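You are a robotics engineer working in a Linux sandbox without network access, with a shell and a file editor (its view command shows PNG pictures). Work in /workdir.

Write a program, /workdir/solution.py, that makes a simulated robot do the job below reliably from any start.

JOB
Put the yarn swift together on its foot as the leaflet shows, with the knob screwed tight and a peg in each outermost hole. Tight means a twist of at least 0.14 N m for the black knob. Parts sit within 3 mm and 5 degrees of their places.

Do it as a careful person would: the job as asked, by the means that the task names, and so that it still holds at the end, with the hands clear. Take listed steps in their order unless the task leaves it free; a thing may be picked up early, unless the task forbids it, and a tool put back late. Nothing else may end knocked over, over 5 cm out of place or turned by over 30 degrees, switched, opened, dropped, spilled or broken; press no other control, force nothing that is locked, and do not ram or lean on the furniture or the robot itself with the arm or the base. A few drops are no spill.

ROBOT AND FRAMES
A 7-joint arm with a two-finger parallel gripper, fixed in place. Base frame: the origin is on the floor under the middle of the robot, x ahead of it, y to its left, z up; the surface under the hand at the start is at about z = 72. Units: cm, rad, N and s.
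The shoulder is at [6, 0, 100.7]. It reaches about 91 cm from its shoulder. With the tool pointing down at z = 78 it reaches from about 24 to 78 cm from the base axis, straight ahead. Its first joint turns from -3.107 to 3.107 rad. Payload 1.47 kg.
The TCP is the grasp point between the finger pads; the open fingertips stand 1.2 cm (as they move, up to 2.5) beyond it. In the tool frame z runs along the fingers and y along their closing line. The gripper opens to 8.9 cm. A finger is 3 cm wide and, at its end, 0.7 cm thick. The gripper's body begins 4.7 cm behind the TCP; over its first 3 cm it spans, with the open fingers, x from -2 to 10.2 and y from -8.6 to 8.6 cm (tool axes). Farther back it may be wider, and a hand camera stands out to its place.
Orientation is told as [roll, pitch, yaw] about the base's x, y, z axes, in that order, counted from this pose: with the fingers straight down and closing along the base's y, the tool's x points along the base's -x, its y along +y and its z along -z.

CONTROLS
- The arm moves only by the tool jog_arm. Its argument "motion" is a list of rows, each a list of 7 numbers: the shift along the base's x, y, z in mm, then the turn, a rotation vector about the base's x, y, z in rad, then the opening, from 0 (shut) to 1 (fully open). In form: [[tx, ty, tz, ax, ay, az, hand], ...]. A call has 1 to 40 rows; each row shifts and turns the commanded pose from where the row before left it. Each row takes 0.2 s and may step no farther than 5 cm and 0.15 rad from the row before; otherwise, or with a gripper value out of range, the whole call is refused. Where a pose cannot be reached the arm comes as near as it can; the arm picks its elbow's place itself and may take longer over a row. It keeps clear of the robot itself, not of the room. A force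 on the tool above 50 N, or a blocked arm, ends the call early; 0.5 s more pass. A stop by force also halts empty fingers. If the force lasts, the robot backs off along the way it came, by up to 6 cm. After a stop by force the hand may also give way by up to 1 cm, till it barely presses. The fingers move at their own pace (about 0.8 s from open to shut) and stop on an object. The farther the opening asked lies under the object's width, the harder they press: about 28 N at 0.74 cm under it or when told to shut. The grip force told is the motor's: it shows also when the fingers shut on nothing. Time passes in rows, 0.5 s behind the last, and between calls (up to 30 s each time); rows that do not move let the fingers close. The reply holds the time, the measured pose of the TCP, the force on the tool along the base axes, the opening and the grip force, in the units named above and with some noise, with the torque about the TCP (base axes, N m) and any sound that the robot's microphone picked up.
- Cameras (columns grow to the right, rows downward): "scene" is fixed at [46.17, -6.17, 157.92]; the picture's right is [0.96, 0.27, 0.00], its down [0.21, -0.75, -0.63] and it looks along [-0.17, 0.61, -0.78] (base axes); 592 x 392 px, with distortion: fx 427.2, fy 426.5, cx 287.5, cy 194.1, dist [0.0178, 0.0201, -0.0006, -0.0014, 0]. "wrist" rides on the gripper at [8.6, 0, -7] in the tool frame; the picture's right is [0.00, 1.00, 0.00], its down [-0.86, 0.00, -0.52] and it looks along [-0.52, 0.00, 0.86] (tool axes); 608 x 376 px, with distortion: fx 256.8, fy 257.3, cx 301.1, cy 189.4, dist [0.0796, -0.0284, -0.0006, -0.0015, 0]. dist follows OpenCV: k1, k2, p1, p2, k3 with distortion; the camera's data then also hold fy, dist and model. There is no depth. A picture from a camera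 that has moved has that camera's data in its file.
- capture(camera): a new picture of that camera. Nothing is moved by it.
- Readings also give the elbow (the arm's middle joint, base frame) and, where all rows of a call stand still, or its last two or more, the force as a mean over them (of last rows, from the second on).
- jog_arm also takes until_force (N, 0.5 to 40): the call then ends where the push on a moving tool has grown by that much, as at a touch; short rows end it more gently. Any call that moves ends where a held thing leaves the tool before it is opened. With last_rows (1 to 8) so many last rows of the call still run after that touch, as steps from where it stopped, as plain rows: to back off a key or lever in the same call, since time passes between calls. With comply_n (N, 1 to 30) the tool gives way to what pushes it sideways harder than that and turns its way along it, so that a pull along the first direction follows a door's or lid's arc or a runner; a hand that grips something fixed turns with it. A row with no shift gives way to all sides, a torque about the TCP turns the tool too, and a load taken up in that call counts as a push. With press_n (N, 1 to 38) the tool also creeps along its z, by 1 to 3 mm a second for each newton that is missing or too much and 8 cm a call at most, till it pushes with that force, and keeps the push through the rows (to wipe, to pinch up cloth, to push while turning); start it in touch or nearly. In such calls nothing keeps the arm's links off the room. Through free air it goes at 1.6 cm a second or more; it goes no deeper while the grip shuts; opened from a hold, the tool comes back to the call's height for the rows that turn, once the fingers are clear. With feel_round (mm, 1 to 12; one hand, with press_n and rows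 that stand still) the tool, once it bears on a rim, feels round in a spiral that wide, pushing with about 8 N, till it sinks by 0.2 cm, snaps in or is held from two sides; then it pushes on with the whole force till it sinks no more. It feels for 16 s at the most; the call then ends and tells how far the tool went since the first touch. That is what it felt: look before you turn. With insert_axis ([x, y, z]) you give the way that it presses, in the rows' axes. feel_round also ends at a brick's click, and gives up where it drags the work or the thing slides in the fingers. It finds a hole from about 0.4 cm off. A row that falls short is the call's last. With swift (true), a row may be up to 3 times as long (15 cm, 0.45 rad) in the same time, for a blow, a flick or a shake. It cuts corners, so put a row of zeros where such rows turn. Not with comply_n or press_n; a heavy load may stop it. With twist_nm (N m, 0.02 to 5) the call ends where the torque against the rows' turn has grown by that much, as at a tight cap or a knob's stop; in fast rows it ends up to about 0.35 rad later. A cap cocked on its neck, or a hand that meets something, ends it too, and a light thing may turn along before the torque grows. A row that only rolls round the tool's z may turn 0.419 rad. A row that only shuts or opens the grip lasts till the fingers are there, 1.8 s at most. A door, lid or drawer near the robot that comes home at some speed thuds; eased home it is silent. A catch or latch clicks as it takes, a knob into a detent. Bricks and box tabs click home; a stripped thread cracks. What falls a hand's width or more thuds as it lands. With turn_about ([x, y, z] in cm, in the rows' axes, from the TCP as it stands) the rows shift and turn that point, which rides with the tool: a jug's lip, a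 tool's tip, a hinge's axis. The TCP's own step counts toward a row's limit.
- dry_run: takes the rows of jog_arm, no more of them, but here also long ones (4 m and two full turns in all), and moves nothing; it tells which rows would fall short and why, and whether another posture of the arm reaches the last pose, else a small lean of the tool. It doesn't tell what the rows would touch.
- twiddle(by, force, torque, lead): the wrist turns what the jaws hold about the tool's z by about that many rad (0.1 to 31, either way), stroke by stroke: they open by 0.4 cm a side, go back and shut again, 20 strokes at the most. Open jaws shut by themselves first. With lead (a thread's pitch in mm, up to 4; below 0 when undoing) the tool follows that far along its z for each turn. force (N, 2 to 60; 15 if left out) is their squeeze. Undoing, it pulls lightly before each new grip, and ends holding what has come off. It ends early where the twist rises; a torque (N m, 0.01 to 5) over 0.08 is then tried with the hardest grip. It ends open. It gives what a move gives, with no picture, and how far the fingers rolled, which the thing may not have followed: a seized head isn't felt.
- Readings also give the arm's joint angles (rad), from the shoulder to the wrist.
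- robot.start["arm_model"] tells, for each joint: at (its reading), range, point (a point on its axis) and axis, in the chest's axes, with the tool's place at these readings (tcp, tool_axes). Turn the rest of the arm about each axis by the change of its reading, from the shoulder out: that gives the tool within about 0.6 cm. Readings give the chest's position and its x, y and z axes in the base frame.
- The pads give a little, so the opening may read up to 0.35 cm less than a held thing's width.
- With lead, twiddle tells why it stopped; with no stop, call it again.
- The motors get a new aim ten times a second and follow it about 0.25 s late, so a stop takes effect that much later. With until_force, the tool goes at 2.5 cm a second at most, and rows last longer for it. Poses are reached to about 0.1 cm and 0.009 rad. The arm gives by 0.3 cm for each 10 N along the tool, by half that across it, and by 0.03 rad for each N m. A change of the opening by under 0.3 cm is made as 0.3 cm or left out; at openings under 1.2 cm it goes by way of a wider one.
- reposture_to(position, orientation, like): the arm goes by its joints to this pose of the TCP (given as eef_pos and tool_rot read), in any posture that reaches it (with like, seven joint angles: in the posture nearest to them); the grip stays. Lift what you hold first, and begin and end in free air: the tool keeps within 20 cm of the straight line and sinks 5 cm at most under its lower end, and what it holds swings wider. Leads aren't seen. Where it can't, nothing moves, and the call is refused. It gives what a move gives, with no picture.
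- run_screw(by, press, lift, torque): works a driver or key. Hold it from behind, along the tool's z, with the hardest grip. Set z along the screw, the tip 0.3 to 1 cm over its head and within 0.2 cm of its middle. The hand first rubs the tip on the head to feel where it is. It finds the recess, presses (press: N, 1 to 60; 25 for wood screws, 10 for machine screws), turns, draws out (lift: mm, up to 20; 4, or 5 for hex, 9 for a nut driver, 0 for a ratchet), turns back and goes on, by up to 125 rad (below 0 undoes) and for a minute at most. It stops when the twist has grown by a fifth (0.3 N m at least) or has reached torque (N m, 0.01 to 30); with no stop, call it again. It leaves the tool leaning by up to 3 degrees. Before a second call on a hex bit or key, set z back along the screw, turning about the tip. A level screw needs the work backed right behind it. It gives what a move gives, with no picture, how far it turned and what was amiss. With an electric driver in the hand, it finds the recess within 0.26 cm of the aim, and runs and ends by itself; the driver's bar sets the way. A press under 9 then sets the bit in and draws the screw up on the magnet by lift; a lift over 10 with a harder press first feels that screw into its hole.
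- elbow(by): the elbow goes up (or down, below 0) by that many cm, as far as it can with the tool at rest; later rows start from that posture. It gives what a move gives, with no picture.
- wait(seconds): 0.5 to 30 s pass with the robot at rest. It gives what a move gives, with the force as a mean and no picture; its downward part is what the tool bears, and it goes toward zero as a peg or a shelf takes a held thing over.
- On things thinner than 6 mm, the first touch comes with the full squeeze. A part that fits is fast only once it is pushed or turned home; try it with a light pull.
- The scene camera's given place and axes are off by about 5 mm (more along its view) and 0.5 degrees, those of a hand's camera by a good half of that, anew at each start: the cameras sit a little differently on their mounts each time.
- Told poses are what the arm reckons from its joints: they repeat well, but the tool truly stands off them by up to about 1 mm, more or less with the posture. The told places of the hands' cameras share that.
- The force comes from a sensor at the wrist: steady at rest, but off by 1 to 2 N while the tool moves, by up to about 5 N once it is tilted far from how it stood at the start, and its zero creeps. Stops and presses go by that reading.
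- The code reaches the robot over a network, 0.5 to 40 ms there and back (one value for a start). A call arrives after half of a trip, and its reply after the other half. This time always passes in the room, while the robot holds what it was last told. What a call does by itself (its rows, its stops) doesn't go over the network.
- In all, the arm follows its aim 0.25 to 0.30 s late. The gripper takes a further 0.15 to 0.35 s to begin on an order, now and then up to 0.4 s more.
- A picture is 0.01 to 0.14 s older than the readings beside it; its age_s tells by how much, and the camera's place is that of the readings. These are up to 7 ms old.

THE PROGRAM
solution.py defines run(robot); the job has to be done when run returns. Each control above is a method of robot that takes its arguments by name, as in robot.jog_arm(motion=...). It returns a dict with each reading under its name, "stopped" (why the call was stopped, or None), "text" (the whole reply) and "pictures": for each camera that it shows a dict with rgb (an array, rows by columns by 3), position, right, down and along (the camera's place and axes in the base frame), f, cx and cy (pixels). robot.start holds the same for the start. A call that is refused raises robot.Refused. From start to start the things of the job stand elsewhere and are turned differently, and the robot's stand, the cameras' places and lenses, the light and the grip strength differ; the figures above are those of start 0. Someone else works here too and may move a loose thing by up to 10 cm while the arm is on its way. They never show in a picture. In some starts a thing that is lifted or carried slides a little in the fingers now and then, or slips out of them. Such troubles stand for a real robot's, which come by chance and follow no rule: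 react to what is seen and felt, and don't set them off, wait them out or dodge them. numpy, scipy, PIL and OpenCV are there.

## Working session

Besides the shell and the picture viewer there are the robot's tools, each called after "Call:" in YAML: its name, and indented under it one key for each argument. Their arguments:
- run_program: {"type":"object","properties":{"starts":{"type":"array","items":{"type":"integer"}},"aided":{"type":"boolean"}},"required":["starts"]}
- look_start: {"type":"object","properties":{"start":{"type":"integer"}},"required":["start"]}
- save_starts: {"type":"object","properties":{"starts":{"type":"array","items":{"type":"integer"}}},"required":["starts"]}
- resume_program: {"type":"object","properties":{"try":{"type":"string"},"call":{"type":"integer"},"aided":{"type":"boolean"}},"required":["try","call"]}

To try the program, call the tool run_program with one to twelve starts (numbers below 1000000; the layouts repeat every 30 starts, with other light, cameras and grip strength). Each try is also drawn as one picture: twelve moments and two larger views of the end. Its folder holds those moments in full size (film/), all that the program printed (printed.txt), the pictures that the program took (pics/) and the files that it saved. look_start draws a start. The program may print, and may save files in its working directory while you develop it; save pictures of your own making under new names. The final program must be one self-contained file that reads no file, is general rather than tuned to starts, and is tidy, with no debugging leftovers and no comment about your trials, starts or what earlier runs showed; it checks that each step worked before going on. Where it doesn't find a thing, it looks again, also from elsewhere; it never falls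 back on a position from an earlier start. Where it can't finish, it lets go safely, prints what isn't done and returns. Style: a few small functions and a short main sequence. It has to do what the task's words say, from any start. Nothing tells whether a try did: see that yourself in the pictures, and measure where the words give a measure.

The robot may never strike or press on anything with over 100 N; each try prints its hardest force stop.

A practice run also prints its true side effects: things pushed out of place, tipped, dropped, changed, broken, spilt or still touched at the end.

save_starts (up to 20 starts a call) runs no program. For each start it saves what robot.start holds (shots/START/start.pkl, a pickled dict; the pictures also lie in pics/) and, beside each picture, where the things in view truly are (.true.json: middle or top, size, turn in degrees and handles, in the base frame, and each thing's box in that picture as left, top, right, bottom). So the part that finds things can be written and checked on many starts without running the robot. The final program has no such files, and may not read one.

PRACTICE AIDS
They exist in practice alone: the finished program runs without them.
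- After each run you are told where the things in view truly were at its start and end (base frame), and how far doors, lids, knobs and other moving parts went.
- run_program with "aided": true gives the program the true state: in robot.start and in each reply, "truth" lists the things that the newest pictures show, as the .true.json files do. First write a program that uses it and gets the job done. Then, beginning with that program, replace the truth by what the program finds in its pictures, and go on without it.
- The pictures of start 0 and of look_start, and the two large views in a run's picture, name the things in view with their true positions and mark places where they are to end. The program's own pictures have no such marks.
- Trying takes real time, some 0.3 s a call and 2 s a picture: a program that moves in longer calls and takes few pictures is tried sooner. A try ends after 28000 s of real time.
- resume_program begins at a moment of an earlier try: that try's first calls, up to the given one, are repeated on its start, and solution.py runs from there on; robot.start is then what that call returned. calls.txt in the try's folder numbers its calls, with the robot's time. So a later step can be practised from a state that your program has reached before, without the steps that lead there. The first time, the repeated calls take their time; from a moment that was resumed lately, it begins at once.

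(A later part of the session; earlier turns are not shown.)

```bash
cd /workdir && cat src/a_head.py src/b_view.py
```

```text
"""Put the yarn swift together: washer, dark arm, pale arm, knob, then four pegs.

The wrist camera is calibrated on the holes of the swift's arms. Every part is
found in its pictures, measured again in the fingers, set in place and checked.
Lengths are in cm, angles in rad.
"""
from copy import copy
from dataclasses import dataclass, field, replace
from functools import cache, cached_property, partial
from itertools import permutations, product

import cv2
import numpy as np
from scipy.ndimage import gaussian_filter1d, maximum_filter
from scipy.optimize import least_squares, minimize
from scipy.spatial.transform import Rotation

UP = np.array([0.0, 0.0, 1.0])
TABLE = 72.0

# The kit. Heights of seats are those of a part's underside.
ARM_HALF, ARM_WIDTH, ARM_HEIGHT, NOTCH = 18.5, 2.6, 1.8, 0.9
KIT = {"washer": 1, "dark": 1, "pale": 1, "knob": 1, "peg": 4}
ARMS = ("dark", "pale")
HOLES = np.array([-16.2, -12.7, -9.2, 0.0, 9.2, 12.7, 16.2])
PEG_LENGTH, TENON, PEG_HEAD = 10.0, 1.5, 9.3
SPINDLE_TOP = TABLE + 8.7
CROSS_TOP = TABLE + 7.5
SEAT = {"washer": TABLE + 5.2, "dark": TABLE + 5.7, "pale": TABLE + 5.7,
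        "knob": TABLE + 7.6, "peg": CROSS_TOP - TENON}
KNOB_ON_THREAD, KNOB_TOP = TABLE + 8.33, TABLE + 9.6
TIGHT = 0.25  # N m, well over the 0.14 asked for
BOARD = 0.4  # thickness of the board that bears the pegs' block
PEG_IN_BLOCK = TABLE + 0.5
WIDTH = {"washer": 3.4, "dark": ARM_WIDTH, "pale": ARM_WIDTH, "knob": 3.1, "peg": 1.7}
HOVER = {"washer": 5.0, "dark": 4.2, "pale": 4.2, "knob": 2.6, "peg": 4.0}  # above the seat, for the last look
LEAFLET_HALF, LEAFLET_DEPTH, LEAFLET_HEIGHT = 21.0, 19.3, 26.5

# The robot.
SHOULDER = np.array([6.0, 0.0, 100.7])
FULL_OPENING = 8.88
LONGEST_STRETCH = 63.3
DOWNWARD = np.diag([-1.0, 1.0, -1.0])
FINGER = [(0.7, 0.0, 1.9), (1.2, 1.9, 4.2), (2.0, 4.2, 5.6), (4.2, 5.6, 7.2)]  # thickness, from, to behind the tip


class Trouble(Exception):
    """A step did not go as planned; the hand is safe to open or to lift."""


# ------------------------------------------------------------------ geometry

def heading(angle):
    return np.array([np.cos(angle), np.sin(angle), 0.0])


def bearing(vector):
    return np.arctan2(vector[1], vector[0])


def wrapped(angle, period=2 * np.pi):
    return (angle + period / 2) % period - period / 2


def turn(vector):
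    return Rotation.from_rotvec(vector).as_matrix()


def at_height(point, z):
    return np.array([point[0], point[1], z])


def apart(a, b):
    """Distance as seen from above."""
    return np.linalg.norm(a[..., :2] - b[..., :2], axis=-1)


@dataclass
class Pose:
    """A place and its axes. Parts have their origin in the middle of the underside."""
    at: np.ndarray
    axes: np.ndarray = field(default_factory=lambda: np.eye(3))

    def place(self, points):
        return self.at + np.asarray(points, float) @ self.axes.T

    def local(self, points):
        return (points - self.at) @ self.axes

    def __matmul__(self, other):
        return Pose(self.place(other.at), self.axes @ other.axes)

    def inverse(self):
        return Pose(-self.at @ self.axes, self.axes.T)

    def nudged(self, step):
        """Shifted and turned by six numbers along its own axes."""
        return self @ Pose(step[:3], turn(step[3:6]))

    def raised(self, height):
        return Pose(self.at + height * UP, self.axes)

    @property
    def angle(self):
        return bearing(self.axes[:, 0])

    @property
    def tilt(self):
        return np.arccos(np.clip(self.axes[2, 2], -1, 1))


def flat(point, angle=0.0):
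    return Pose(np.array(point, float), turn(angle * UP))


def turned(*profile):
    """Surface points of a convex turned piece, from (radius, height) pairs."""
    angles = np.linspace(0, 2 * np.pi, 48, endpoint=False)
    return np.array([[r * np.cos(a), r * np.sin(a), h] for r, h in profile for a in angles])


BAR = np.array([[x, side * y, z] for x in np.linspace(-ARM_HALF, ARM_HALF, 38) for side in (-1, 1)
                for y, z in ((1.2, 0.0), (1.3, 0.1), (1.3, 1.7), (1.2, 1.8))])
SHAPE = {
    "dark": [BAR], "pale": [BAR], "cross": [BAR, BAR[:, [1, 0, 2]]],
    "foot": [turned((6.0, 0.2), (6.22, 0.9), (6.1, 1.4))],
    "washer": [turned((1.7, 0.0), (1.7, 0.5))],
    "knob": [turned((1.53, 0.33), (1.53, 1.6), (1.3, 1.95))],
    "peg": [turned((0.22, 0.0), (0.43, 0.28), (0.43, TENON)), turned((0.885, TENON), (0.895, 1.8), (0.685, 2.3)),
            turned((0.685, 2.0), (0.645, 8.6)),
            turned((0.6, 8.5), (0.79, 8.9), (0.8, PEG_HEAD), (0.77, 9.6), (0.63, 9.85), (0.35, PEG_LENGTH))],
}


def hole_points(kind):
    """Middles of the holes on the upper side of an arm or of the whole cross."""
    if kind not in ARMS + ("cross",):
        return np.zeros((0, 3))
    if kind == "cross":
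        points = hole_points("pale")[HOLES != 0]
        return np.vstack([points, points[:, [1, 0, 2]]])
    points = np.c_[HOLES, 0 * HOLES, np.full(len(HOLES), ARM_HEIGHT)]
    points[HOLES == 0, 2] -= NOTCH if kind == "dark" else 0
    return points


def fingertip(width):
    """How far the fingertips stand beyond the TCP at an opening."""
    return np.sqrt(5.5 ** 2 - (width / 2 - 0.9) ** 2) - 3.0


def finger_boxes(width):
    """The fingers as boxes in the tool frame, each a list of (low, high) for x, y and z."""
    tip = fingertip(width)
    return [[(-1.5, 1.5), (side * width / 2, side * (width / 2 + thick)), (tip - to, tip - start)]
            for side in (-1, 1) for thick, start, to in FINGER]


def leaflet_corners(leaflet):
    """The leaflet's pose lies on the middle of its lower edge, with x pointing behind it."""
    return leaflet.place([[depth, side * (LEAFLET_HALF + 0.5), z] for side in (-1, 1)
                          for depth, z in ((0, 0), (LEAFLET_DEPTH, LEAFLET_HEIGHT), (LEAFLET_DEPTH, 0))])


# ------------------------------------------------------------------ pictures

def ramp(values, low, high):
    return np.clip((values - low) / (high - low), 0, 1)


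class View:
    """One picture with its camera. Colours are logarithms, counted from the table's blue."""

    def __init__(self, picture, mount=np.zeros(6)):
        left, _, right = np.linalg.svd(np.c_[picture["right"], picture["down"], picture["along"]])
        self.told = Pose(np.array(picture["position"], float), left @ right)
        self.camera = self.told.nudged(mount)
        self.focal = np.array([picture["f"], picture.get("fy", picture["f"])])
        self.middle = np.array([picture["cx"], picture["cy"]]) - 0.5
        self.lens = np.array(picture.get("dist", np.zeros(5)), float)
        self.rgb = cv2.GaussianBlur(np.asarray(picture["rgb"], np.float32), (0, 0), 0.6)
        self.seen = np.ones(self.rgb.shape[:2], np.float32)

    @cached_property
    def colour(self):
        red, green, blue = np.moveaxis(np.log(self.rgb + 8), 2, 0)
        warm, lit = red - blue, self.rgb[..., 1] > 45
        table = lit & (warm < np.percentile(warm[lit], 3) + 0.12)
        shades = {"red": red - green, "yellow": green - blue, "warm": warm, "light": green, "wood": red}
        return {name: shade - np.median(shade[table]) for name, shade in shades.items()}

    def shade(self, name):
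        """A colour channel, or how much each pixel looks like a material (0 to 1)."""
        c = self.colour
        if name not in c:
            neutral = ramp(c["warm"], 0.08, 0.16) * ramp(c["warm"], 0.6, 0.45)
            c[name] = {
                "table": lambda: ramp(c["warm"], 0.2, 0.1),
                "white": lambda: neutral * ramp(c["light"], 0.05, 0.3),
                "black": lambda: neutral * ramp(c["light"], -0.1, -0.4),
                "orange": lambda: ramp(c["red"], 0.42, 0.54),
                "gold": lambda: ramp(c["yellow"] - c["red"], 0.35, 0.6),
                "timber": lambda: ramp(c["warm"], 0.3, 0.55),
                "dull": lambda: -c["light"] - 2 * np.minimum(abs(c["warm"] - 0.33), 0.35),
            }[name]()
        return c[name]

    def project(self, points, camera=None):
        inside = (camera or self.camera).local(points)
        xy = inside[..., :2] / np.maximum(inside[..., 2:], 0.1)
        x, y = xy[..., :1], xy[..., 1:]
        k1, k2, p1, p2, k3 = self.lens
        r2 = np.minimum(x * x + y * y, 2.6)
        bent = xy * (1 + r2 * (k1 + r2 * (k2 + r2 * k3)) + 2 * np.clip(p1 * y + p2 * x, -0.1, 0.1))
        return (bent + r2 * [p2, p1]) * self.focal + self.middle

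    def read(self, image, pixels):
        pixels = np.asarray(pixels, np.float32)
        flat_pixels = pixels.reshape(-1, pixels.shape[-2], 2)
        values = cv2.remap(image, flat_pixels[..., 0], flat_pixels[..., 1], cv2.INTER_LINEAR)
        return values.reshape(pixels.shape[:-1] + image.shape[2:])

    def sample(self, names, points):
        """The named shades at these points of the room (0 where hidden), then whether they are seen."""
        pixels = self.project(points)
        seen = self.read(self.seen, pixels)
        return [self.read(self.shade(name), pixels) * seen for name in names] + [seen]

    def hide(self, corners):
        """Leave out what a convex body covers."""
        pairs = np.array(list(permutations(corners, 2)))
        points = np.vstack([pairs[:, 0] * t + pairs[:, 1] * (1 - t) for t in np.linspace(0.5, 1, 8)])
        points = points[self.camera.local(points)[:, 2] > 1.5]
        if len(points) > 2:
            hull = cv2.convexHull(self.project(points).astype(np.int32))
            cv2.fillConvexPoly(self.seen, hull, 0)
            cv2.polylines(self.seen, [hull], True, 0, 5)

    def whole(self):
        """The same view with nothing left out."""
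        view = copy(self)
        view.seen = np.ones_like(self.seen)
        return view


def floor_grid(middle, half, step, z):
    ticks = np.arange(-half, half + step / 2, step)
    x, y = np.meshgrid(ticks + middle[0], ticks + middle[1])
    return np.dstack([x, y, np.full_like(x, z)])


def ring_mean(image, inner, outer, step):
    reach = int(outer / step)
    radius = step * np.hypot(*np.mgrid[-reach:reach + 1, -reach:reach + 1])
    kernel = ((radius >= inner) & (radius <= outer)).astype(np.float32)
    return cv2.filter2D(image, -1, kernel / kernel.sum())


def peaks(score, grid, least, spacing):
    """(score, point) of the local maxima, best first, no two of them closer than spacing."""
    found = []
    rows, columns = np.nonzero((score > least) & (score == maximum_filter(score, 5)))
    for row, column in sorted(zip(rows, columns), key=lambda index: -score[index])[:400]:
        if all(apart(grid[row, column], point) > spacing for _, point in found):
            found.append((score[row, column], grid[row, column]))
    return found


def falling(profiles):
    """How much each profile falls from one sample to the next."""
    return -gaussian_filter1d(profiles, 3, axis=1, order=1, mode="nearest")


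def steepest(slopes, ticks):
    """The tick at which each row of slopes is greatest."""
    near = abs(np.arange(len(ticks)) - slopes.argmax(1)[:, None]) <= 8
    weight = np.clip(slopes - 0.6 * slopes.max(1, keepdims=True), 0, None) * near + 1e-12
    return (weight * ticks).sum(1) / weight.sum(1)


# ------------------------------------------------------------------ measuring

FINE = 0.2
# The shade that falls at a part's outline, and by how much per pixel at least.
OUTLINE_SHADE = {"washer": ("yellow", 0.06), "knob": ("dull", 0.06), "peg": ("red", 0.025),
                 **dict.fromkeys(("foot", "cross") + ARMS, ("warm", 0.07))}


def outline(view, kind, pose):
    """Points of a part, in its own frame, that form its outline, with the normals there."""
    hulls, points, normals = [], [np.zeros((0, 3))], [np.zeros((0, 2))]
    for piece in SHAPE[kind]:
        seen_from = view.camera.local(pose.place(piece))
        piece = piece[np.hypot(*seen_from[:, :2].T) < 1.6 * seen_from[:, 2]]
        if len(piece) > 2:
            pixels = view.project(pose.place(piece)).astype(np.float32)
            order = cv2.convexHull(pixels, returnPoints=False)[:, 0]
            hulls.append((piece[order], pixels[order]))
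    for corners, pixels in hulls:
        side = np.roll(pixels, -1, 0) - pixels
        length = np.linalg.norm(side, axis=1) + 1e-6
        ends = np.cumsum(length)
        marks = np.linspace(0, ends[-1], int(np.clip(ends[-1] / 2, 12, 200)), endpoint=False)
        k = np.searchsorted(ends, marks, "right")
        share = 1 - ((ends[k] - marks) / length[k])[:, None]
        free = [all(cv2.pointPolygonTest(other, tuple(pixel), True) < -0.5
                    for _, other in hulls if other is not pixels) for pixel in pixels[k] + share * side[k]]
        points.append((corners[k] + share * (np.roll(corners, -1, 0)[k] - corners[k]))[free])
        normals.append((side[k, ::-1] * [1, -1] / length[k, None])[free])
    return np.vstack(points), np.vstack(normals)


def outline_marks(view, kind, pose, reach):
    """Edges sought within reach of a part's outline. From afar they are told by the part's shade, then by any contrast.

    Rows hold the point, the normal, the pixel (nan where none is found) and whether the shade is right there.
    """
    points, normals = outline(view, kind, pose)
    if not len(points):
        return np.zeros((0, 8))
    pixels = view.project(pose.place(points))
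    span = max(3.0, reach * view.focal[0] / np.linalg.norm(pose.at - view.camera.at))
    ticks = np.arange(-span, span, 0.25)
    lines = pixels[:, None] + ticks[:, None] * normals[:, None]
    name, least = OUTLINE_SHADE[kind]
    slopes = 4 * falling(view.read(view.shade(name), lines)) / least
    right_shade = slopes.max(1) > 1
    if reach < FINE:
        slopes = np.linalg.norm(falling(view.read(view.rgb, lines)), axis=2) * np.exp(-(ticks / span) ** 2)
    offsets = np.where(slopes.max(1) > 1, steepest(slopes, ticks), np.nan)
    inside = np.all((pixels > span) & (pixels < np.array(view.seen.shape[::-1]) - span - 1), axis=1)
    marks = np.c_[points, normals, pixels + offsets[:, None] * normals, right_shade]
    return marks[inside & (view.read(view.seen, pixels) > 0.5)]


def centre_hole(view, point, axes):
    """The exact middle of the hole near a point, in the plane of axes; nan if it is not round."""
    rim = np.array([heading(a) for a in np.linspace(0, 2 * np.pi, 32, endpoint=False)])
    ticks = np.linspace(0.3, 0.75, 24)
    design = np.c_[rim[:, :2], np.ones(len(rim))]
    for _ in range(8):
        colours = view.read(view.rgb, view.project(point + (rim @ axes.T)[:, None] * ticks[:, None]))
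        unlike_wood = np.linalg.norm(colours - colours[:, -2:].mean(1, keepdims=True), axis=-1)
        contrast = unlike_wood[:, :10].max(1) + 1e-6
        inside = ramp(np.maximum.accumulate(unlike_wood[:, ::-1], axis=1) / contrast[:, None], 0.3, 0.7)
        radii = ticks[0] + np.ptp(ticks) * inside.mean(1)
        weights = clear = np.minimum(contrast / (0.2 * colours[:, -1].mean() + 1), 1)
        for _ in range(3):
            circle = np.linalg.lstsq(design * weights[:, None], radii * weights, rcond=None)[0]
            weights = clear / np.hypot(1, (design @ circle - radii) / 0.03)
        point = point + axes[:, :2] @ circle[:2]
    return point if weights.mean() > 0.45 and 0.38 < circle[2] < 0.56 else np.full(3, np.nan)


def hole_scores(view, grid, step):
    """How much each point of a grid looks like a dark hole in wood, and how light the wood is."""
    wood, timber, seen = view.sample(["wood", "timber"], grid)
    around = ring_mean(wood, 0.65, 1.0, step)
    uneven = np.sqrt(np.abs(ring_mean(wood * wood, 0.65, 1.0, step) - around ** 2))
    score = around - ring_mean(wood, 0, 0.3, step) - uneven
    fits = (ring_mean(timber, 0.65, 1.0, step) > 0.4) & (ring_mean(seen, 0, 1.0, step) > 0.98)
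    return score * fits, around


def hole_marks(view, kind, pose, reach=0.0):
    """The holes of an arm, in the form of outline_marks. With reach, the darkest spot that near is taken."""
    marks = []
    for hole in hole_points(kind):
        near, sight = pose.place(hole), view.camera.at - pose.place(hole)
        if (sight @ pose.axes[:, 2] < 0.55 * np.linalg.norm(sight) or np.linalg.norm(sight) > 52
                or view.sample([], pose.place(hole + floor_grid((0, 0), 0.6, 0.6, 0)))[0].min() < 1):
            continue
        if reach:
            grid = pose.place(hole + floor_grid((0, 0), reach + 1.0, 0.1, 0.0))
            near = grid[10:-10, 10:-10].reshape(-1, 3)[hole_scores(view, grid, 0.1)[0][10:-10, 10:-10].argmax()]
        pixel = view.project(centre_hole(view, near, pose.axes))
        marks += [[*hole, *normal, *pixel, True] for normal in ((1, 0), (0, 1), (-1, 0), (0, -1))]
    return np.reshape(marks, (-1, 8))


def misfit(view, pose, marks, camera=None):
    """How many pixels each mark lies inside the part's outline."""
    return ((view.project(pose.place(marks[:, :3]), camera) - marks[:, 5:7]) * marks[:, 3:5]).sum(1)


def measure(kind, pose, views, slack, reach=0.8):
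    """Fit a part to its edges and holes. slack gives how far each of its six freedoms may be off.

    Returns the pose and the share of the sought marks that agree with it.
    """
    scale, guess = np.r_[slack, 0.7], np.zeros(7)
    pivot = flat(PEG_HEAD * UP * (kind == "peg"))

    def moved(x):
        return (pose @ pivot).nudged(x * scale) @ pivot.inverse()

    for search in (reach, reach, max(reach / 2, FINE), 0.15, 0.12):
        near = moved(guess)
        marks = [outline_marks(view, kind, near, search) for view in views]
        if search < FINE:
            marks = [np.vstack([edges] + [hole_marks(view, kind, near)] * 4) for view, edges in zip(views, marks)]

        def errors(x):
            return np.concatenate([misfit(view, moved(x), m) + x[6] * scale[6] for view, m in zip(views, marks)])

        soft = 0.4 + 6 * (search - 0.12)
        guess = least_squares(lambda x: np.r_[0.7 * soft * np.arctan(np.nan_to_num(errors(x)) / soft), x], guess).x
    agreeing = (abs(errors(guess)) < 1.0) * np.vstack(marks)[:, 7]
    return moved(guess), agreeing.sum() / max(len(agreeing), 20)


def sag_between(before, after, arm):
    """How far the outermost hole of an arm has sunk from one picture to the next."""
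    x, y = np.meshgrid(np.arange(3, ARM_HALF + 0.1, 0.07), np.arange(-1.4, 1.41, 0.07))
    top = np.dstack([x, y, np.full_like(x, ARM_HEIGHT)])
    was = np.dstack(before.sample(["wood", "warm"], arm.place(top)))

    def mismatch(motion):
        sag, swing, shift = motion
        moved = arm.nudged(np.array([shift, 0, 0, 0, sag / HOLES[-1], swing / HOLES[-1]]))
        now = np.dstack(after.sample(["wood", "warm"], moved.place(top)))
        seen = was[..., 2:] * now[..., 2:] > 0.99
        change = (now - was)[..., :2] * seen
        detail = cv2.GaussianBlur(change, (0, 0), 1) - cv2.GaussianBlur(change, (0, 0), 4)
        return np.sqrt(np.log1p((detail / 0.05) ** 2).sum() / max(seen.sum(), 1)) + 3 * shift ** 2

    return minimize(mismatch, np.zeros(3), method="Powell", bounds=[(-0.3, 1), (-0.4, 0.4), (-0.15, 0.15)],
                    options={"xtol": 0.01, "ftol": 1e-3}).x[0]


def calibrate(views, arms):
    """The camera's error on its mount, from the arms' holes seen from several sides; and the misfit."""
    slide = np.array([1, 1, 0, 0, 0, 1.0])
    guess = np.zeros(6 + 6 * len(arms))

    def placed(x):
        return {kind: pose.nudged(step * slide) for (kind, pose), step in zip(arms.items(), x[6:].reshape(-1, 6))}

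    for reach in (1.4, 0.4):
        marks = [(view, kind, hole_marks(view, kind, pose, reach))
                 for view in views for kind, pose in placed(guess).items()]

        def errors(x):
            poses = placed(x)
            found = np.concatenate([misfit(v, poses[k], m, v.told.nudged(x[:6])) for v, k, m in marks])
            return found[np.isfinite(found)]

        guess = least_squares(lambda x: np.r_[errors(x), 0.3 * x[:3], 15 * x[3:6], 0.01 * x[6:]],
                              guess, loss="soft_l1", f_scale=0.3).x
        for view in views:
            view.camera = view.told.nudged(guess[:6])
    left = abs(errors(guess))
    return guess[:6], np.percentile(left, 85) if len(left) > 120 else np.inf
```

```bash
cd /workdir && cat src/c_find.py src/d_plan.py
```

```text
# ------------------------------------------------------------------ finding

def find_foot(view):
    """The orange disc on the blue table, or None."""
    step = 0.5
    grid = floor_grid((10, 0), 85, step, TABLE + 1.2)
    warm, table, _ = view.sample(["warm", "table"], grid)
    warm = np.minimum(warm, 1.0)
    score = ring_mean(warm, 0, 5.5, step) - ring_mean(warm, 7, 9, step)
    found = peaks(score * (ring_mean(table, 7, 11, step) > 0.25), grid, 0.5, 10)
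    return flat(at_height(found[0][1], TABLE)) if found else None


def find_leaflet(views, foot):
    """The leaflet's lower edge: a white border of known length that faces the foot. Or None."""
    step, best, found = 0.4, 0.4, None
    across, deep = np.meshgrid(np.arange(-45, 45, step), np.arange(7, 40, step))
    points = np.dstack([deep, across, 0 * deep])
    for angle in bearing(foot.at - SHOULDER) + np.radians(np.arange(-60, 61, 1.5)):
        frame = flat(foot.at, angle)
        white, seen = np.sum([v.sample(["white"], frame.place(points)) for v in views], axis=0)
        white = cv2.blur(white / np.maximum(seen, 1), (int(2 * LEAFLET_HALF / step), 2))
        score = white[3:] - white[:-3]
        if score.max() > best:
            best = score.max()
            found = flat(frame.place(points[1:-2].reshape(-1, 3)[score.argmax()]), angle)
    return found


def find_arm(kind, views, foot, z=TABLE):
    """The arm with its underside at height z, by the pattern of its holes: a list of one pose or none."""
    grid = floor_grid(foot.at, 55, 0.12, z + ARM_HEIGHT)
    bar = np.array([[x, y, ARM_HEIGHT] for x in np.arange(-18, 18.1, 1.0) for y in (-0.8, 0.8)])
    guesses = []
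    for view in views:
        score, wood = hole_scores(view, grid, 0.12)
        right_tone = (wood > 0.42) if kind == "pale" else (wood < 0.42)
        holes = np.array([point for _, point in peaks(score * right_tone, grid, 0.2, 1.5)[:40]])
        for first, second in permutations(holes, 2):
            for inner, outer in ((4, 5), (5, 6), (4, 6)):
                if abs(apart(first, second) - HOLES[outer] + HOLES[inner]) < 0.4:
                    angle = bearing(second - first)
                    pose = flat(at_height(first - HOLES[inner] * heading(angle), z), angle)
                    hits = np.sum(apart(pose.place(hole_points(kind))[:, None], holes).min(1) < 0.6)
                    timber, seen = np.sum([v.sample(["timber"], pose.place(bar)) for v in views], axis=0)
                    guesses.append((hits + 12 * timber.sum() / max(seen.sum(), 1), pose))
    score, pose = max(guesses, key=lambda guess: guess[0], default=(0, None))
    return [pose] if score > 11.5 else []


def find_cross(views, foot):
    """The direction of the dark arm on the spindle: a list of one angle or none."""
    angles = np.radians(np.arange(0, 180, 1.0))
    bar = np.array([[x, y, CROSS_TOP - TABLE] for x in np.r_[-18:-6.5, 7:18.5] for y in (-0.9, 0.9)])
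    points = np.array([flat(foot.at, angle).place(bar) for angle in angles])
    timber, wood, seen = np.sum([view.sample(["timber", "wood"], points) for view in views], axis=(0, 3))
    score = (timber - np.maximum(wood - 0.3 * seen, 0)) / np.maximum(seen, 1)
    score = gaussian_filter1d(score, 1.5, mode="wrap")
    return [angles[score.argmax()]] if score.max() > 0.6 else []


def find_discs(kind, views, foot):
    """Places where the washer or the knob seems to lie, the likeliest first."""
    step, name, z = 0.25, {"washer": "gold", "knob": "black"}[kind], {"washer": 1.0, "knob": 1.3}[kind]
    grid = floor_grid(foot.at, 50, step, TABLE + z)
    scores = []
    for view in views:
        shade, table, _ = view.sample([name, "table"], grid)
        score = ring_mean(shade, 0, 1.4, step) - ring_mean(shade, 2.4, 3.2, step)
        scores.append(score * (ring_mean(table, 0, 8, step) > 0.15))
    score = 0.7 * np.max(scores, axis=0) + 0.3 * np.mean(scores, axis=0)
    return [flat(at_height(point, TABLE + 0.4)) for _, point in peaks(score, grid, 0.3, 3)]


def find_standing_pegs(views, foot):
    """Pegs in their block: places whose whole upright line looks orange from every side."""
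    heights = PEG_IN_BLOCK + np.linspace(2.3, 9.7, 7)
    grid = floor_grid(foot.at, 36, 0.2, PEG_IN_BLOCK)
    orange, seen = np.sum([view.sample(["orange"], grid + (z - PEG_IN_BLOCK) * UP)
                           for view in views for z in heights], axis=0)
    score = cv2.GaussianBlur(orange / np.maximum(seen, 2 * len(heights)), (0, 0), 1.5)
    return [flat(point) for _, point in peaks(score * (apart(grid, foot.at) > 8), grid, 0.6, 2.8)]




# ------------------------------------------------------------------ room and reach

def tool(at, facing, lean=0.0, roll=0.0):
    """A pose of the TCP. The camera is on the side that it faces; lean tips the fingers that way."""
    return Pose(np.array(at, float), Rotation.from_euler("xyz", [roll, lean, facing + np.pi]).as_matrix() @ DOWNWARD)


def tool_angles(pose):
    """(facing, lean, roll), with facing counted so that the wrist never turns through its stop."""
    roll, lean, yaw = Rotation.from_matrix(pose.axes @ DOWNWARD).as_euler("xyz")
    outward = bearing(pose.at - SHOULDER)
    return np.array([outward + wrapped(yaw + np.pi - outward), lean, roll])


def wrist_twist(pose):
    return abs(tool_angles(pose)[0] - bearing(pose.at - SHOULDER))


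def stretch(pose):
    """The distance that upper arm and forearm have to span."""
    along = pose.axes[:, 2]
    wrist = pose.at - 24.7 * along - SHOULDER
    return np.hypot(wrist @ along, np.linalg.norm(np.cross(wrist, along)) - 7.6)


def within_reach(pose):
    """The pose, drawn toward the shoulder as far as need be."""
    while stretch(pose) > LONGEST_STRETCH:
        pose = Pose(pose.at - 0.3 * heading(bearing(pose.at - SHOULDER)), pose.axes)
    return pose


def between(start, end, step):
    """Poses on the straight way from start to end, a row's step apart."""
    first, last = tool_angles(start), tool_angles(end)
    count = int(max(np.linalg.norm(end.at - start.at) / step, np.linalg.norm(last - first) / 0.12)) + 1
    return [tool(start.at + t * (end.at - start.at), *(first + t * (last - first)))
            for t in np.arange(1, count + 1) / count]


# For collisions, a body is a set of upright cylinders: rows of x, y, z, radius and half height.
BULK = {
    "foot": [(0, 0, top / 2, radius, top / 2) for radius, top in ((6.3, 1.5), (5, 1.9), (3.2, 3), (2.1, 5.2), (0.5, 8.7))],
    "washer": [(0, 0, 0.25, 1.7, 0.25)],
    "knob": [(0, 0, 1.0, 1.55, 1.0)],
    "peg": [(0, 0, z, 0.88, 0.88) for z in np.linspace(0.88, 9.12, 6)],
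    "block": [(0, 0, 0.5, 2.0, 1.0)],
    **dict.fromkeys(ARMS, [(x, 0, 0.9, 1.4, 0.9) for x in np.linspace(-17.3, 17.3, 29)]),
}


@cache
def hand_bulk(opening):
    """The fingers, the gripper's body with the camera, and the wrist, in the tool frame."""
    rows = []
    for thick, start, end in FINGER:
        radius = min(thick / 2, 0.75)
        for x, out, back in product(np.linspace(radius - 1.5, 1.5 - radius, 4), {radius, thick - radius},
                                    (start + radius, end - radius)):
            rows += [(x, side * (opening / 2 + out), fingertip(opening) - back, radius, radius) for side in (-1, 1)]
    rows += [(x, y, -5.7, 1.0, 1.0) for x, y in product(np.linspace(-1, 9.2, 7), np.linspace(-4, 4, 6))]
    rows += [(x, y, -10.2, 2.5, 2.5) for x, y in product(np.linspace(-2, 8.2, 4), np.linspace(-4.2, 4.2, 4))]
    return np.array(rows + [(0, 0, z, 6.5, 6.5) for z in (-17, -25)])


@dataclass(eq=False)
class Part:
    kind: str
    pose: Pose

    def bulk(self, frame=Pose(np.zeros(3))):
        rows = np.array(BULK[self.kind], float)
        return np.c_[(frame @ self.pose).place(rows[:, :3]), rows[:, 3:]]


@dataclass
class Bench:
    """What is known of the table. Fitted parts turn with the cross and are given in its frame."""
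    foot: Pose
    cross: Pose = None
    leaflet: Pose = None
    loose: list = field(default_factory=list)
    fitted: list = field(default_factory=list)
    views: list = field(default_factory=list)

    def obstacles(self, but=None):
        return np.vstack([Part("foot", self.foot).bulk()] + [part.bulk(self.cross) for part in self.fitted]
                         + [part.bulk() for part in self.loose if part is not but])

    def hand_gaps(self, pose, opening, obstacles):
        """As gaps, for the hand at a pose; the last column is the sloping leaflet."""
        rows = hand_bulk(opening)
        body = np.c_[pose.place(rows[:, :3]), rows[:, 3:]]
        beside, above = gaps(body, obstacles)
        depth, side, height = self.leaflet.local(body[:, :3]).T
        slope = np.minimum((depth + body[:, 3] + 1.0) / LEAFLET_DEPTH, 1.0) * LEAFLET_HEIGHT
        return np.c_[beside, abs(side) - body[:, 3] - LEAFLET_HALF - 1.5], np.c_[above, height - body[:, 3] / 2 - slope]


def of_kind(parts, *kinds):
    return [part for part in parts if part.kind in kinds]


def gaps(body, obstacles):
    """How far each cylinder of a body stays beside, and above, each obstacle."""
    beside = apart(body[:, None], obstacles) - body[:, 3:4] - obstacles[:, 3]
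    return beside, body[:, 2:3] - body[:, 4:5] - obstacles[:, 2] - obstacles[:, 4]


def lift_needed(beside, above):
    return np.max(1.2 - above[beside < 1.5], initial=0.0)


# ------------------------------------------------------------------ choosing grips

# Where the pads take a part (in its frame), how far behind the fingertips that lies, and the opening before.
HOLD = {"washer": ((0, 0, 0.25), 0.28, 4.8), "knob": ((0, 0, 1.2), 0.55, 4.6), "peg": ((0, 0, PEG_HEAD), 1.7, 2.8),
        "dark": ((-2.0, 0, 0.9), 0.65, 4.2), "pale": ((-3.2, 0, 0.9), 0.65, 4.2)}
SPINS = np.radians(np.arange(0, 360, 10))


def rating(bench, pose, opening, obstacles, headroom=12.0):
    """How good a pose of the hand is: free of things, upright and easy on the wrist. Below 0 it is unfit."""
    if max(stretch(pose), stretch(pose.raised(headroom))) > LONGEST_STRETCH or wrist_twist(pose) > 2.3:
        return -9.0
    room = np.maximum(*bench.hand_gaps(pose, opening, obstacles)).min()
    return min(room, 1.2) * (1 - 0.7 * abs(tool_angles(pose)[1])) * (1 - 0.08 * wrist_twist(pose))


def grip_at(part, facing, lean):
    """The pose of the TCP that takes a part, with the fingertips clear of the table."""
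    point, inset, _ = HOLD[part.kind]
    frame = flat(part.pose.at, facing) if part.kind in ARMS else part.pose
    axes = tool(part.pose.at, facing, lean).axes
    tips = frame.place(point) + inset * axes[:, 2]
    tips[2] = max(tips[2], TABLE + (0.12 if part.kind == "washer" else 0.22) + 1.5 * abs(np.sin(lean)))
    return Pose(tips - fingertip(WIDTH[part.kind]) * axes[:, 2], axes)


def in_fingers(grip, part):
    """The part in the frame of a tool that has shut on it, which centres and squares it."""
    seen = grip.inverse() @ part.pose
    pitch = np.arctan2(-seen.axes[0, 2], -seen.axes[2, 2])
    return Part(part.kind, Pose(seen.at * [1, 0, 1], turn([0, pitch, 0]) @ DOWNWARD))


def best_seat(bench, load, seats):
    """Of a part's equal seats, the one that suits the hand best, with its rating."""
    obstacles = bench.obstacles()
    hovering = [(bench.cross @ seat @ load.pose.inverse()).raised(HOVER[load.kind]) for seat in seats]
    headroom = 3.0 if load.kind == "peg" else 12.0
    scores = [rating(bench, pose, HOLD[load.kind][2], obstacles, headroom) for pose in hovering]
    return max(scores), seats[np.argmax(scores)]


def best_grip(bench, part, seats=None):
    """(rating, facing, lean) of the best grip on a part from which one of the seats is reached."""
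    obstacles = bench.obstacles(but=part)
    facings = part.pose.angle + np.array([0, np.pi]) if part.kind in ARMS else SPINS
    leans = (0.0, 0.1, 0.2) if part.kind == "washer" else np.arange(0, 0.65, 0.1)
    rated = [(rating(bench, grip_at(part, facing, lean), HOLD[part.kind][2], obstacles), facing, lean)
             for lean in leans for facing in facings]
    feasible = {}
    for score, facing, lean in sorted(rated, reverse=True):
        load = in_fingers(grip_at(part, facing, lean), part)
        if seats is not None and lean not in feasible:
            feasible[lean] = best_seat(bench, load, seats)[0] > 0.2
        if score > 0.05 and feasible.get(lean, True):
            return score, facing, lean
    return -9.0, 0.0, 0.0
```

```bash
cd /workdir && cat src/e_hand.py src/f_survey.py
```

```text
# ------------------------------------------------------------------ the hand

class Hand:
    """Moves, grips and takes pictures. What it holds, its load, is given in the tool frame."""

    def __init__(self, robot):
        self.robot, self.reading = robot, robot.start
        self.opening, self.mount = FULL_OPENING, np.zeros(6)
        self.load = self.as_gripped = self.taken_from = None

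    @property
    def pose(self):
        roll, lean, yaw = self.reading["tool_rot"]
        return tool(self.reading["eef_pos"], yaw - np.pi, lean, roll)

    @property
    def width(self):
        return self.reading["gripper_width"]

    @property
    def held(self):
        return self.pose @ self.load.pose

    def follow(self, corners, step, **options):
        """Go straight from corner to corner. Returns whether something stopped the hand."""
        poses = [self.pose]
        for corner in corners:
            poses += between(poses[-1], corner, step) + [corner]
        rows = [[*10 * (b.at - a.at), *Rotation.from_matrix(b.axes @ a.axes.T).as_rotvec(), self.opening / FULL_OPENING]
                for a, b in zip(poses, poses[1:] + poses[-1:])]
        for first in range(0, len(rows), 40):
            self.reading = self.robot.jog_arm(motion=np.array(rows[first:first + 40]).tolist(), **options)
            if self.load and self.width < WIDTH[self.load.kind] - 0.7:
                self.load = None
                raise Trouble("a part slipped out of the fingers")
            if self.reading["stopped"]:
                return True
        return False

    def move(self, *corners, step=3.5):
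        if self.follow(corners, step) or np.linalg.norm(self.pose.at - corners[-1].at) > 1.0:
            raise Trouble("the hand did not get where it should")

    def bring(self, goal):
        """Put the load exactly at a pose. The joints stick and overshoot, so correct by part of the error, in little hops."""
        self.move(goal.raised(0.3) @ self.load.pose.inverse(), step=1.5)
        for _ in range(8):
            nearer = Pose(self.pose.at + (goal.at - self.held.at) * [0.4, 0.4, 0.9], self.pose.axes)
            self.move(nearer.raised(0.3), nearer, step=0.2)
            if apart(goal.at, self.held.at) < 0.03:
                break

    def lower(self, goal, force=4.0, step=0.16):
        """Go down to a pose of the TCP, or until something is touched. Returns whether it was."""
        return self.follow([goal, goal], step, until_force=force)

    def feel_round(self, width_mm):
        """Ease the load over an edge of the spindle."""
        self.reading = self.robot.jog_arm(motion=[[0.0] * 7] * 3, press_n=4.0, feel_round=width_mm, insert_axis=[0, 0, -1])

    def is_held(self):
        """Whether the load resists a small push to either side."""
        rest = self.pose
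        held = all(self.follow([rest.nudged(np.array([0, side, 0, 0, 0, 0]))] * 2, 0.1, until_force=2.5) for side in (0.4, -0.4))
        self.move(rest)
        return held

    def open_to(self, opening):
        self.opening, self.load = opening, None
        self.reading = self.robot.jog_arm(motion=[[0.0] * 6 + [opening / FULL_OPENING]] * 3)

    def look(self):
        view = View(self.robot.capture(camera="wrist")["pictures"]["wrist"], self.mount)
        for box in finger_boxes(self.width):
            view.hide(self.pose.place(list(product(*box))))
        return view

    def look_past_peg(self):
        view = self.look()
        view.hide(self.held.place(list(product((-1.0, 1.0), (-1.0, 1.0), (0.0, PEG_LENGTH)))))
        return view


def travel(hand, bench, goal):
    """Go to a pose over all that is in the way, and no higher. An arm is first drawn away from the leaflet."""
    corners, obstacles = [hand.pose, goal], bench.obstacles()
    if hand.load and hand.load.kind in ARMS:
        behind = bench.leaflet.axes[:, 0]
        corners.insert(1, Pose(hand.pose.at - max((hand.held.at - bench.foot.at) @ behind, 0) * behind, hand.pose.axes))
    level = [Pose(at_height(corner.at, max(hand.pose.at[2], goal.at[2])), corner.axes) for corner in corners]
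    lift = 0.0
    for pose in [pose for start, end in zip(level, level[1:]) for pose in between(start, end, 1.5)]:
        lift = max(lift, lift_needed(*bench.hand_gaps(pose, max(hand.opening, round(hand.width)), obstacles)))
        if hand.load:
            lift = max(lift, lift_needed(*gaps(hand.load.bulk(pose), obstacles)))
    hand.move(*[within_reach(corner.raised(lift)) for corner in level], goal)


def look_from(hand, bench, pose):
    """A picture from a pose, or from as near to it as there is room."""
    pose = within_reach(pose)
    travel(hand, bench, within_reach(pose.raised(lift_needed(*bench.hand_gaps(pose, hand.opening, bench.obstacles())))))
    return hand.look()


# ------------------------------------------------------------------ looking over the table

# How far a part's first guess may be off, in each of its six freedoms.
ON_TABLE = {"washer": [1, 1, 1, 0, 0, 0], "knob": [1, 1, 0, 0, 0, 0], "peg": [0.4, 0.4, 0, 0, 0, 0],
            **dict.fromkeys(ARMS, [1, 1, 0, 0, 0, 0.05])}


def overviews(hand, bench, attempt):
    """Pictures of the table from the left, the middle and the right; every attempt from other places."""
    outward = bench.leaflet.angle if bench.leaflet else bearing(bench.foot.at - SHOULDER)
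    frame = flat(bench.foot.at + 5 * bool(attempt) * heading(2.4 * attempt), outward)
    hand.opening = FULL_OPENING
    views = []
    for ahead, aside, facing, lean in ((-4, 20, np.pi / 2, 0), (2, 3, 0, 0.12), (-3, -18, -np.pi / 2, 0)):
        pose = within_reach(tool(frame.place([ahead, aside, 34]), outward + facing, lean))
        hand.move(within_reach(Pose(at_height(hand.pose.at, pose.at[2]), hand.pose.axes)), pose)
        views.append(hand.look())
    return views


def sight(kind, bench):
    """The loose parts of a kind that the last overviews show."""
    views, foot, fitted = bench.views, bench.foot, of_kind(bench.fitted, kind)
    if kind == "peg":
        guesses = [guess for guess in find_standing_pegs(views, foot)
                   if all(apart(guess.at, bench.cross.place(peg.pose.at)) > 1.5 for peg in fitted)]
    elif kind in ARMS:
        guesses = find_arm(kind, views, foot)
    else:
        guesses = find_discs(kind, views, foot)[:3]
    if kind == "knob":
        heights = [measure(kind, guess, views, [1, 1, 0.5, 0, 0, 0])[0].at[2] for guess in guesses]
        guesses = [flat(at_height(guess.at, TABLE + BOARD * (z > TABLE + BOARD / 2))) for guess, z in zip(guesses, heights)]
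    fits = [measure(kind, guess, views, ON_TABLE[kind]) for guess in guesses]
    return [Part(kind, pose) for pose, share in fits if share > 0.4][:KIT[kind] - len(fitted)]


def sight_cross(bench, views, near_hub=True):
    """Measure the spindle's place and how the arms on it have turned."""
    foot, share = measure("foot", bench.foot, views, [0.1, 0.1, 0, 0, 0, 0], 0.3) if near_hub else (None, 0)
    cross = flat(at_height((foot if share > 0.3 else bench.foot).at, SEAT["dark"]), bench.cross.angle)
    arms, play = len(of_kind(bench.fitted, *ARMS)), 0.03 if near_hub else 0.1
    if arms:
        cross, share = measure("dark" if arms == 1 else "cross", cross, views, [play, play, 0, 0, 0, 0.2])
    if share > 0.4:
        bench.cross = cross


def is_seated(bench, part):
    """Whether the last overviews show a part in its seat."""
    seat = bench.cross @ part.pose
    pose, share = measure(part.kind, seat, bench.views, [0.1, 0.1, 0.5, 0.02, 0.02, 0.02 * (part.kind in ARMS)])
    return share > 0.35 and np.linalg.norm(pose.at - seat.at) < 0.35


def survey(hand, bench, placed=None):
    """Find the leaflet, the cross and all loose parts, and see whether a part just placed sits.

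    While something is missing, look again from elsewhere.
    """
    for attempt in range(4):
        bench.views = overviews(hand, bench, attempt)
        bench.leaflet = find_leaflet(bench.views, bench.foot) or bench.leaflet
        if placed and placed not in bench.fitted:
            bench.fitted.append(placed)
        if of_kind(bench.fitted, *ARMS):
            for angle in find_cross(bench.views, bench.foot):
                bench.cross = flat(bench.cross.at, bench.cross.angle + wrapped(angle - bench.cross.angle, np.pi))
            sight_cross(bench, bench.views)
        bench.fitted = [part for part in bench.fitted if (part is not placed and part.kind != "peg") or is_seated(bench, part)]
        for view in bench.views:
            view.hide(leaflet_corners(bench.leaflet))
        bench.loose = [part for kind in KIT if len(of_kind(bench.fitted, kind)) < KIT[kind]
                       for part in sight(kind, bench)]
        bench.loose += [Part("block", peg.pose) for peg in of_kind(bench.loose, "peg")]
        missing = [kind for kind in KIT if len(of_kind(bench.loose + bench.fitted, kind)) < KIT[kind]]
        if not missing:
            return
    raise Trouble("not found: " + ", ".join(missing))


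def get_bearings(hand):
    """Find the foot and the leaflet, and calibrate the wrist camera."""
    foot = find_foot(View(hand.robot.start["pictures"]["scene"]))
    outward = bearing(foot.at - SHOULDER)
    above = within_reach(tool(foot.at + 34 * UP, outward))
    hand.reading = hand.robot.reposture_to(position=above.at.tolist(), orientation=[0.0, 0.0, float(outward - np.pi)],
                                           like=[float(outward), 0.3, 0.0, 1.4, 0.0, 1.1, 0.0])
    bench = Bench(foot)
    for attempt in range(4):
        views = overviews(hand, bench, attempt)
        bench.foot = measure("foot", find_foot(views[1]) or bench.foot, views, [1, 1, 0, 0, 0, 0], 1.2)[0]
        bench.leaflet = find_leaflet(views, bench.foot)
        if bench.leaflet is None:
            continue
        for view in views:
            view.hide(leaflet_corners(bench.leaflet))
        arms = {kind: pose for kind in ARMS for pose in find_arm(kind, views, bench.foot)}
        if not arms:
            continue
        nearest = min(arms.values(), key=lambda arm: apart(arm.at, SHOULDER))
        outward = bearing(nearest.at - SHOULDER)
        for facing in outward + np.array([-np.pi / 2, 0, np.pi / 2]):
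            views.append(look_from(hand, bench, tool(nearest.at - 6 * heading(outward) + 21 * UP, facing)))
        hand.mount, misfit_px = calibrate(views, arms)
        bench.foot, share = measure("foot", bench.foot, views, [1, 1, 0, 0, 0, 0], 1.0)
        if misfit_px < 0.5 and share > 0.5:
            bench.cross = flat(at_height(bench.foot.at, SEAT["dark"]))
            return bench
    raise Trouble("the foot, the leaflet or the arms are not to be made out")
```

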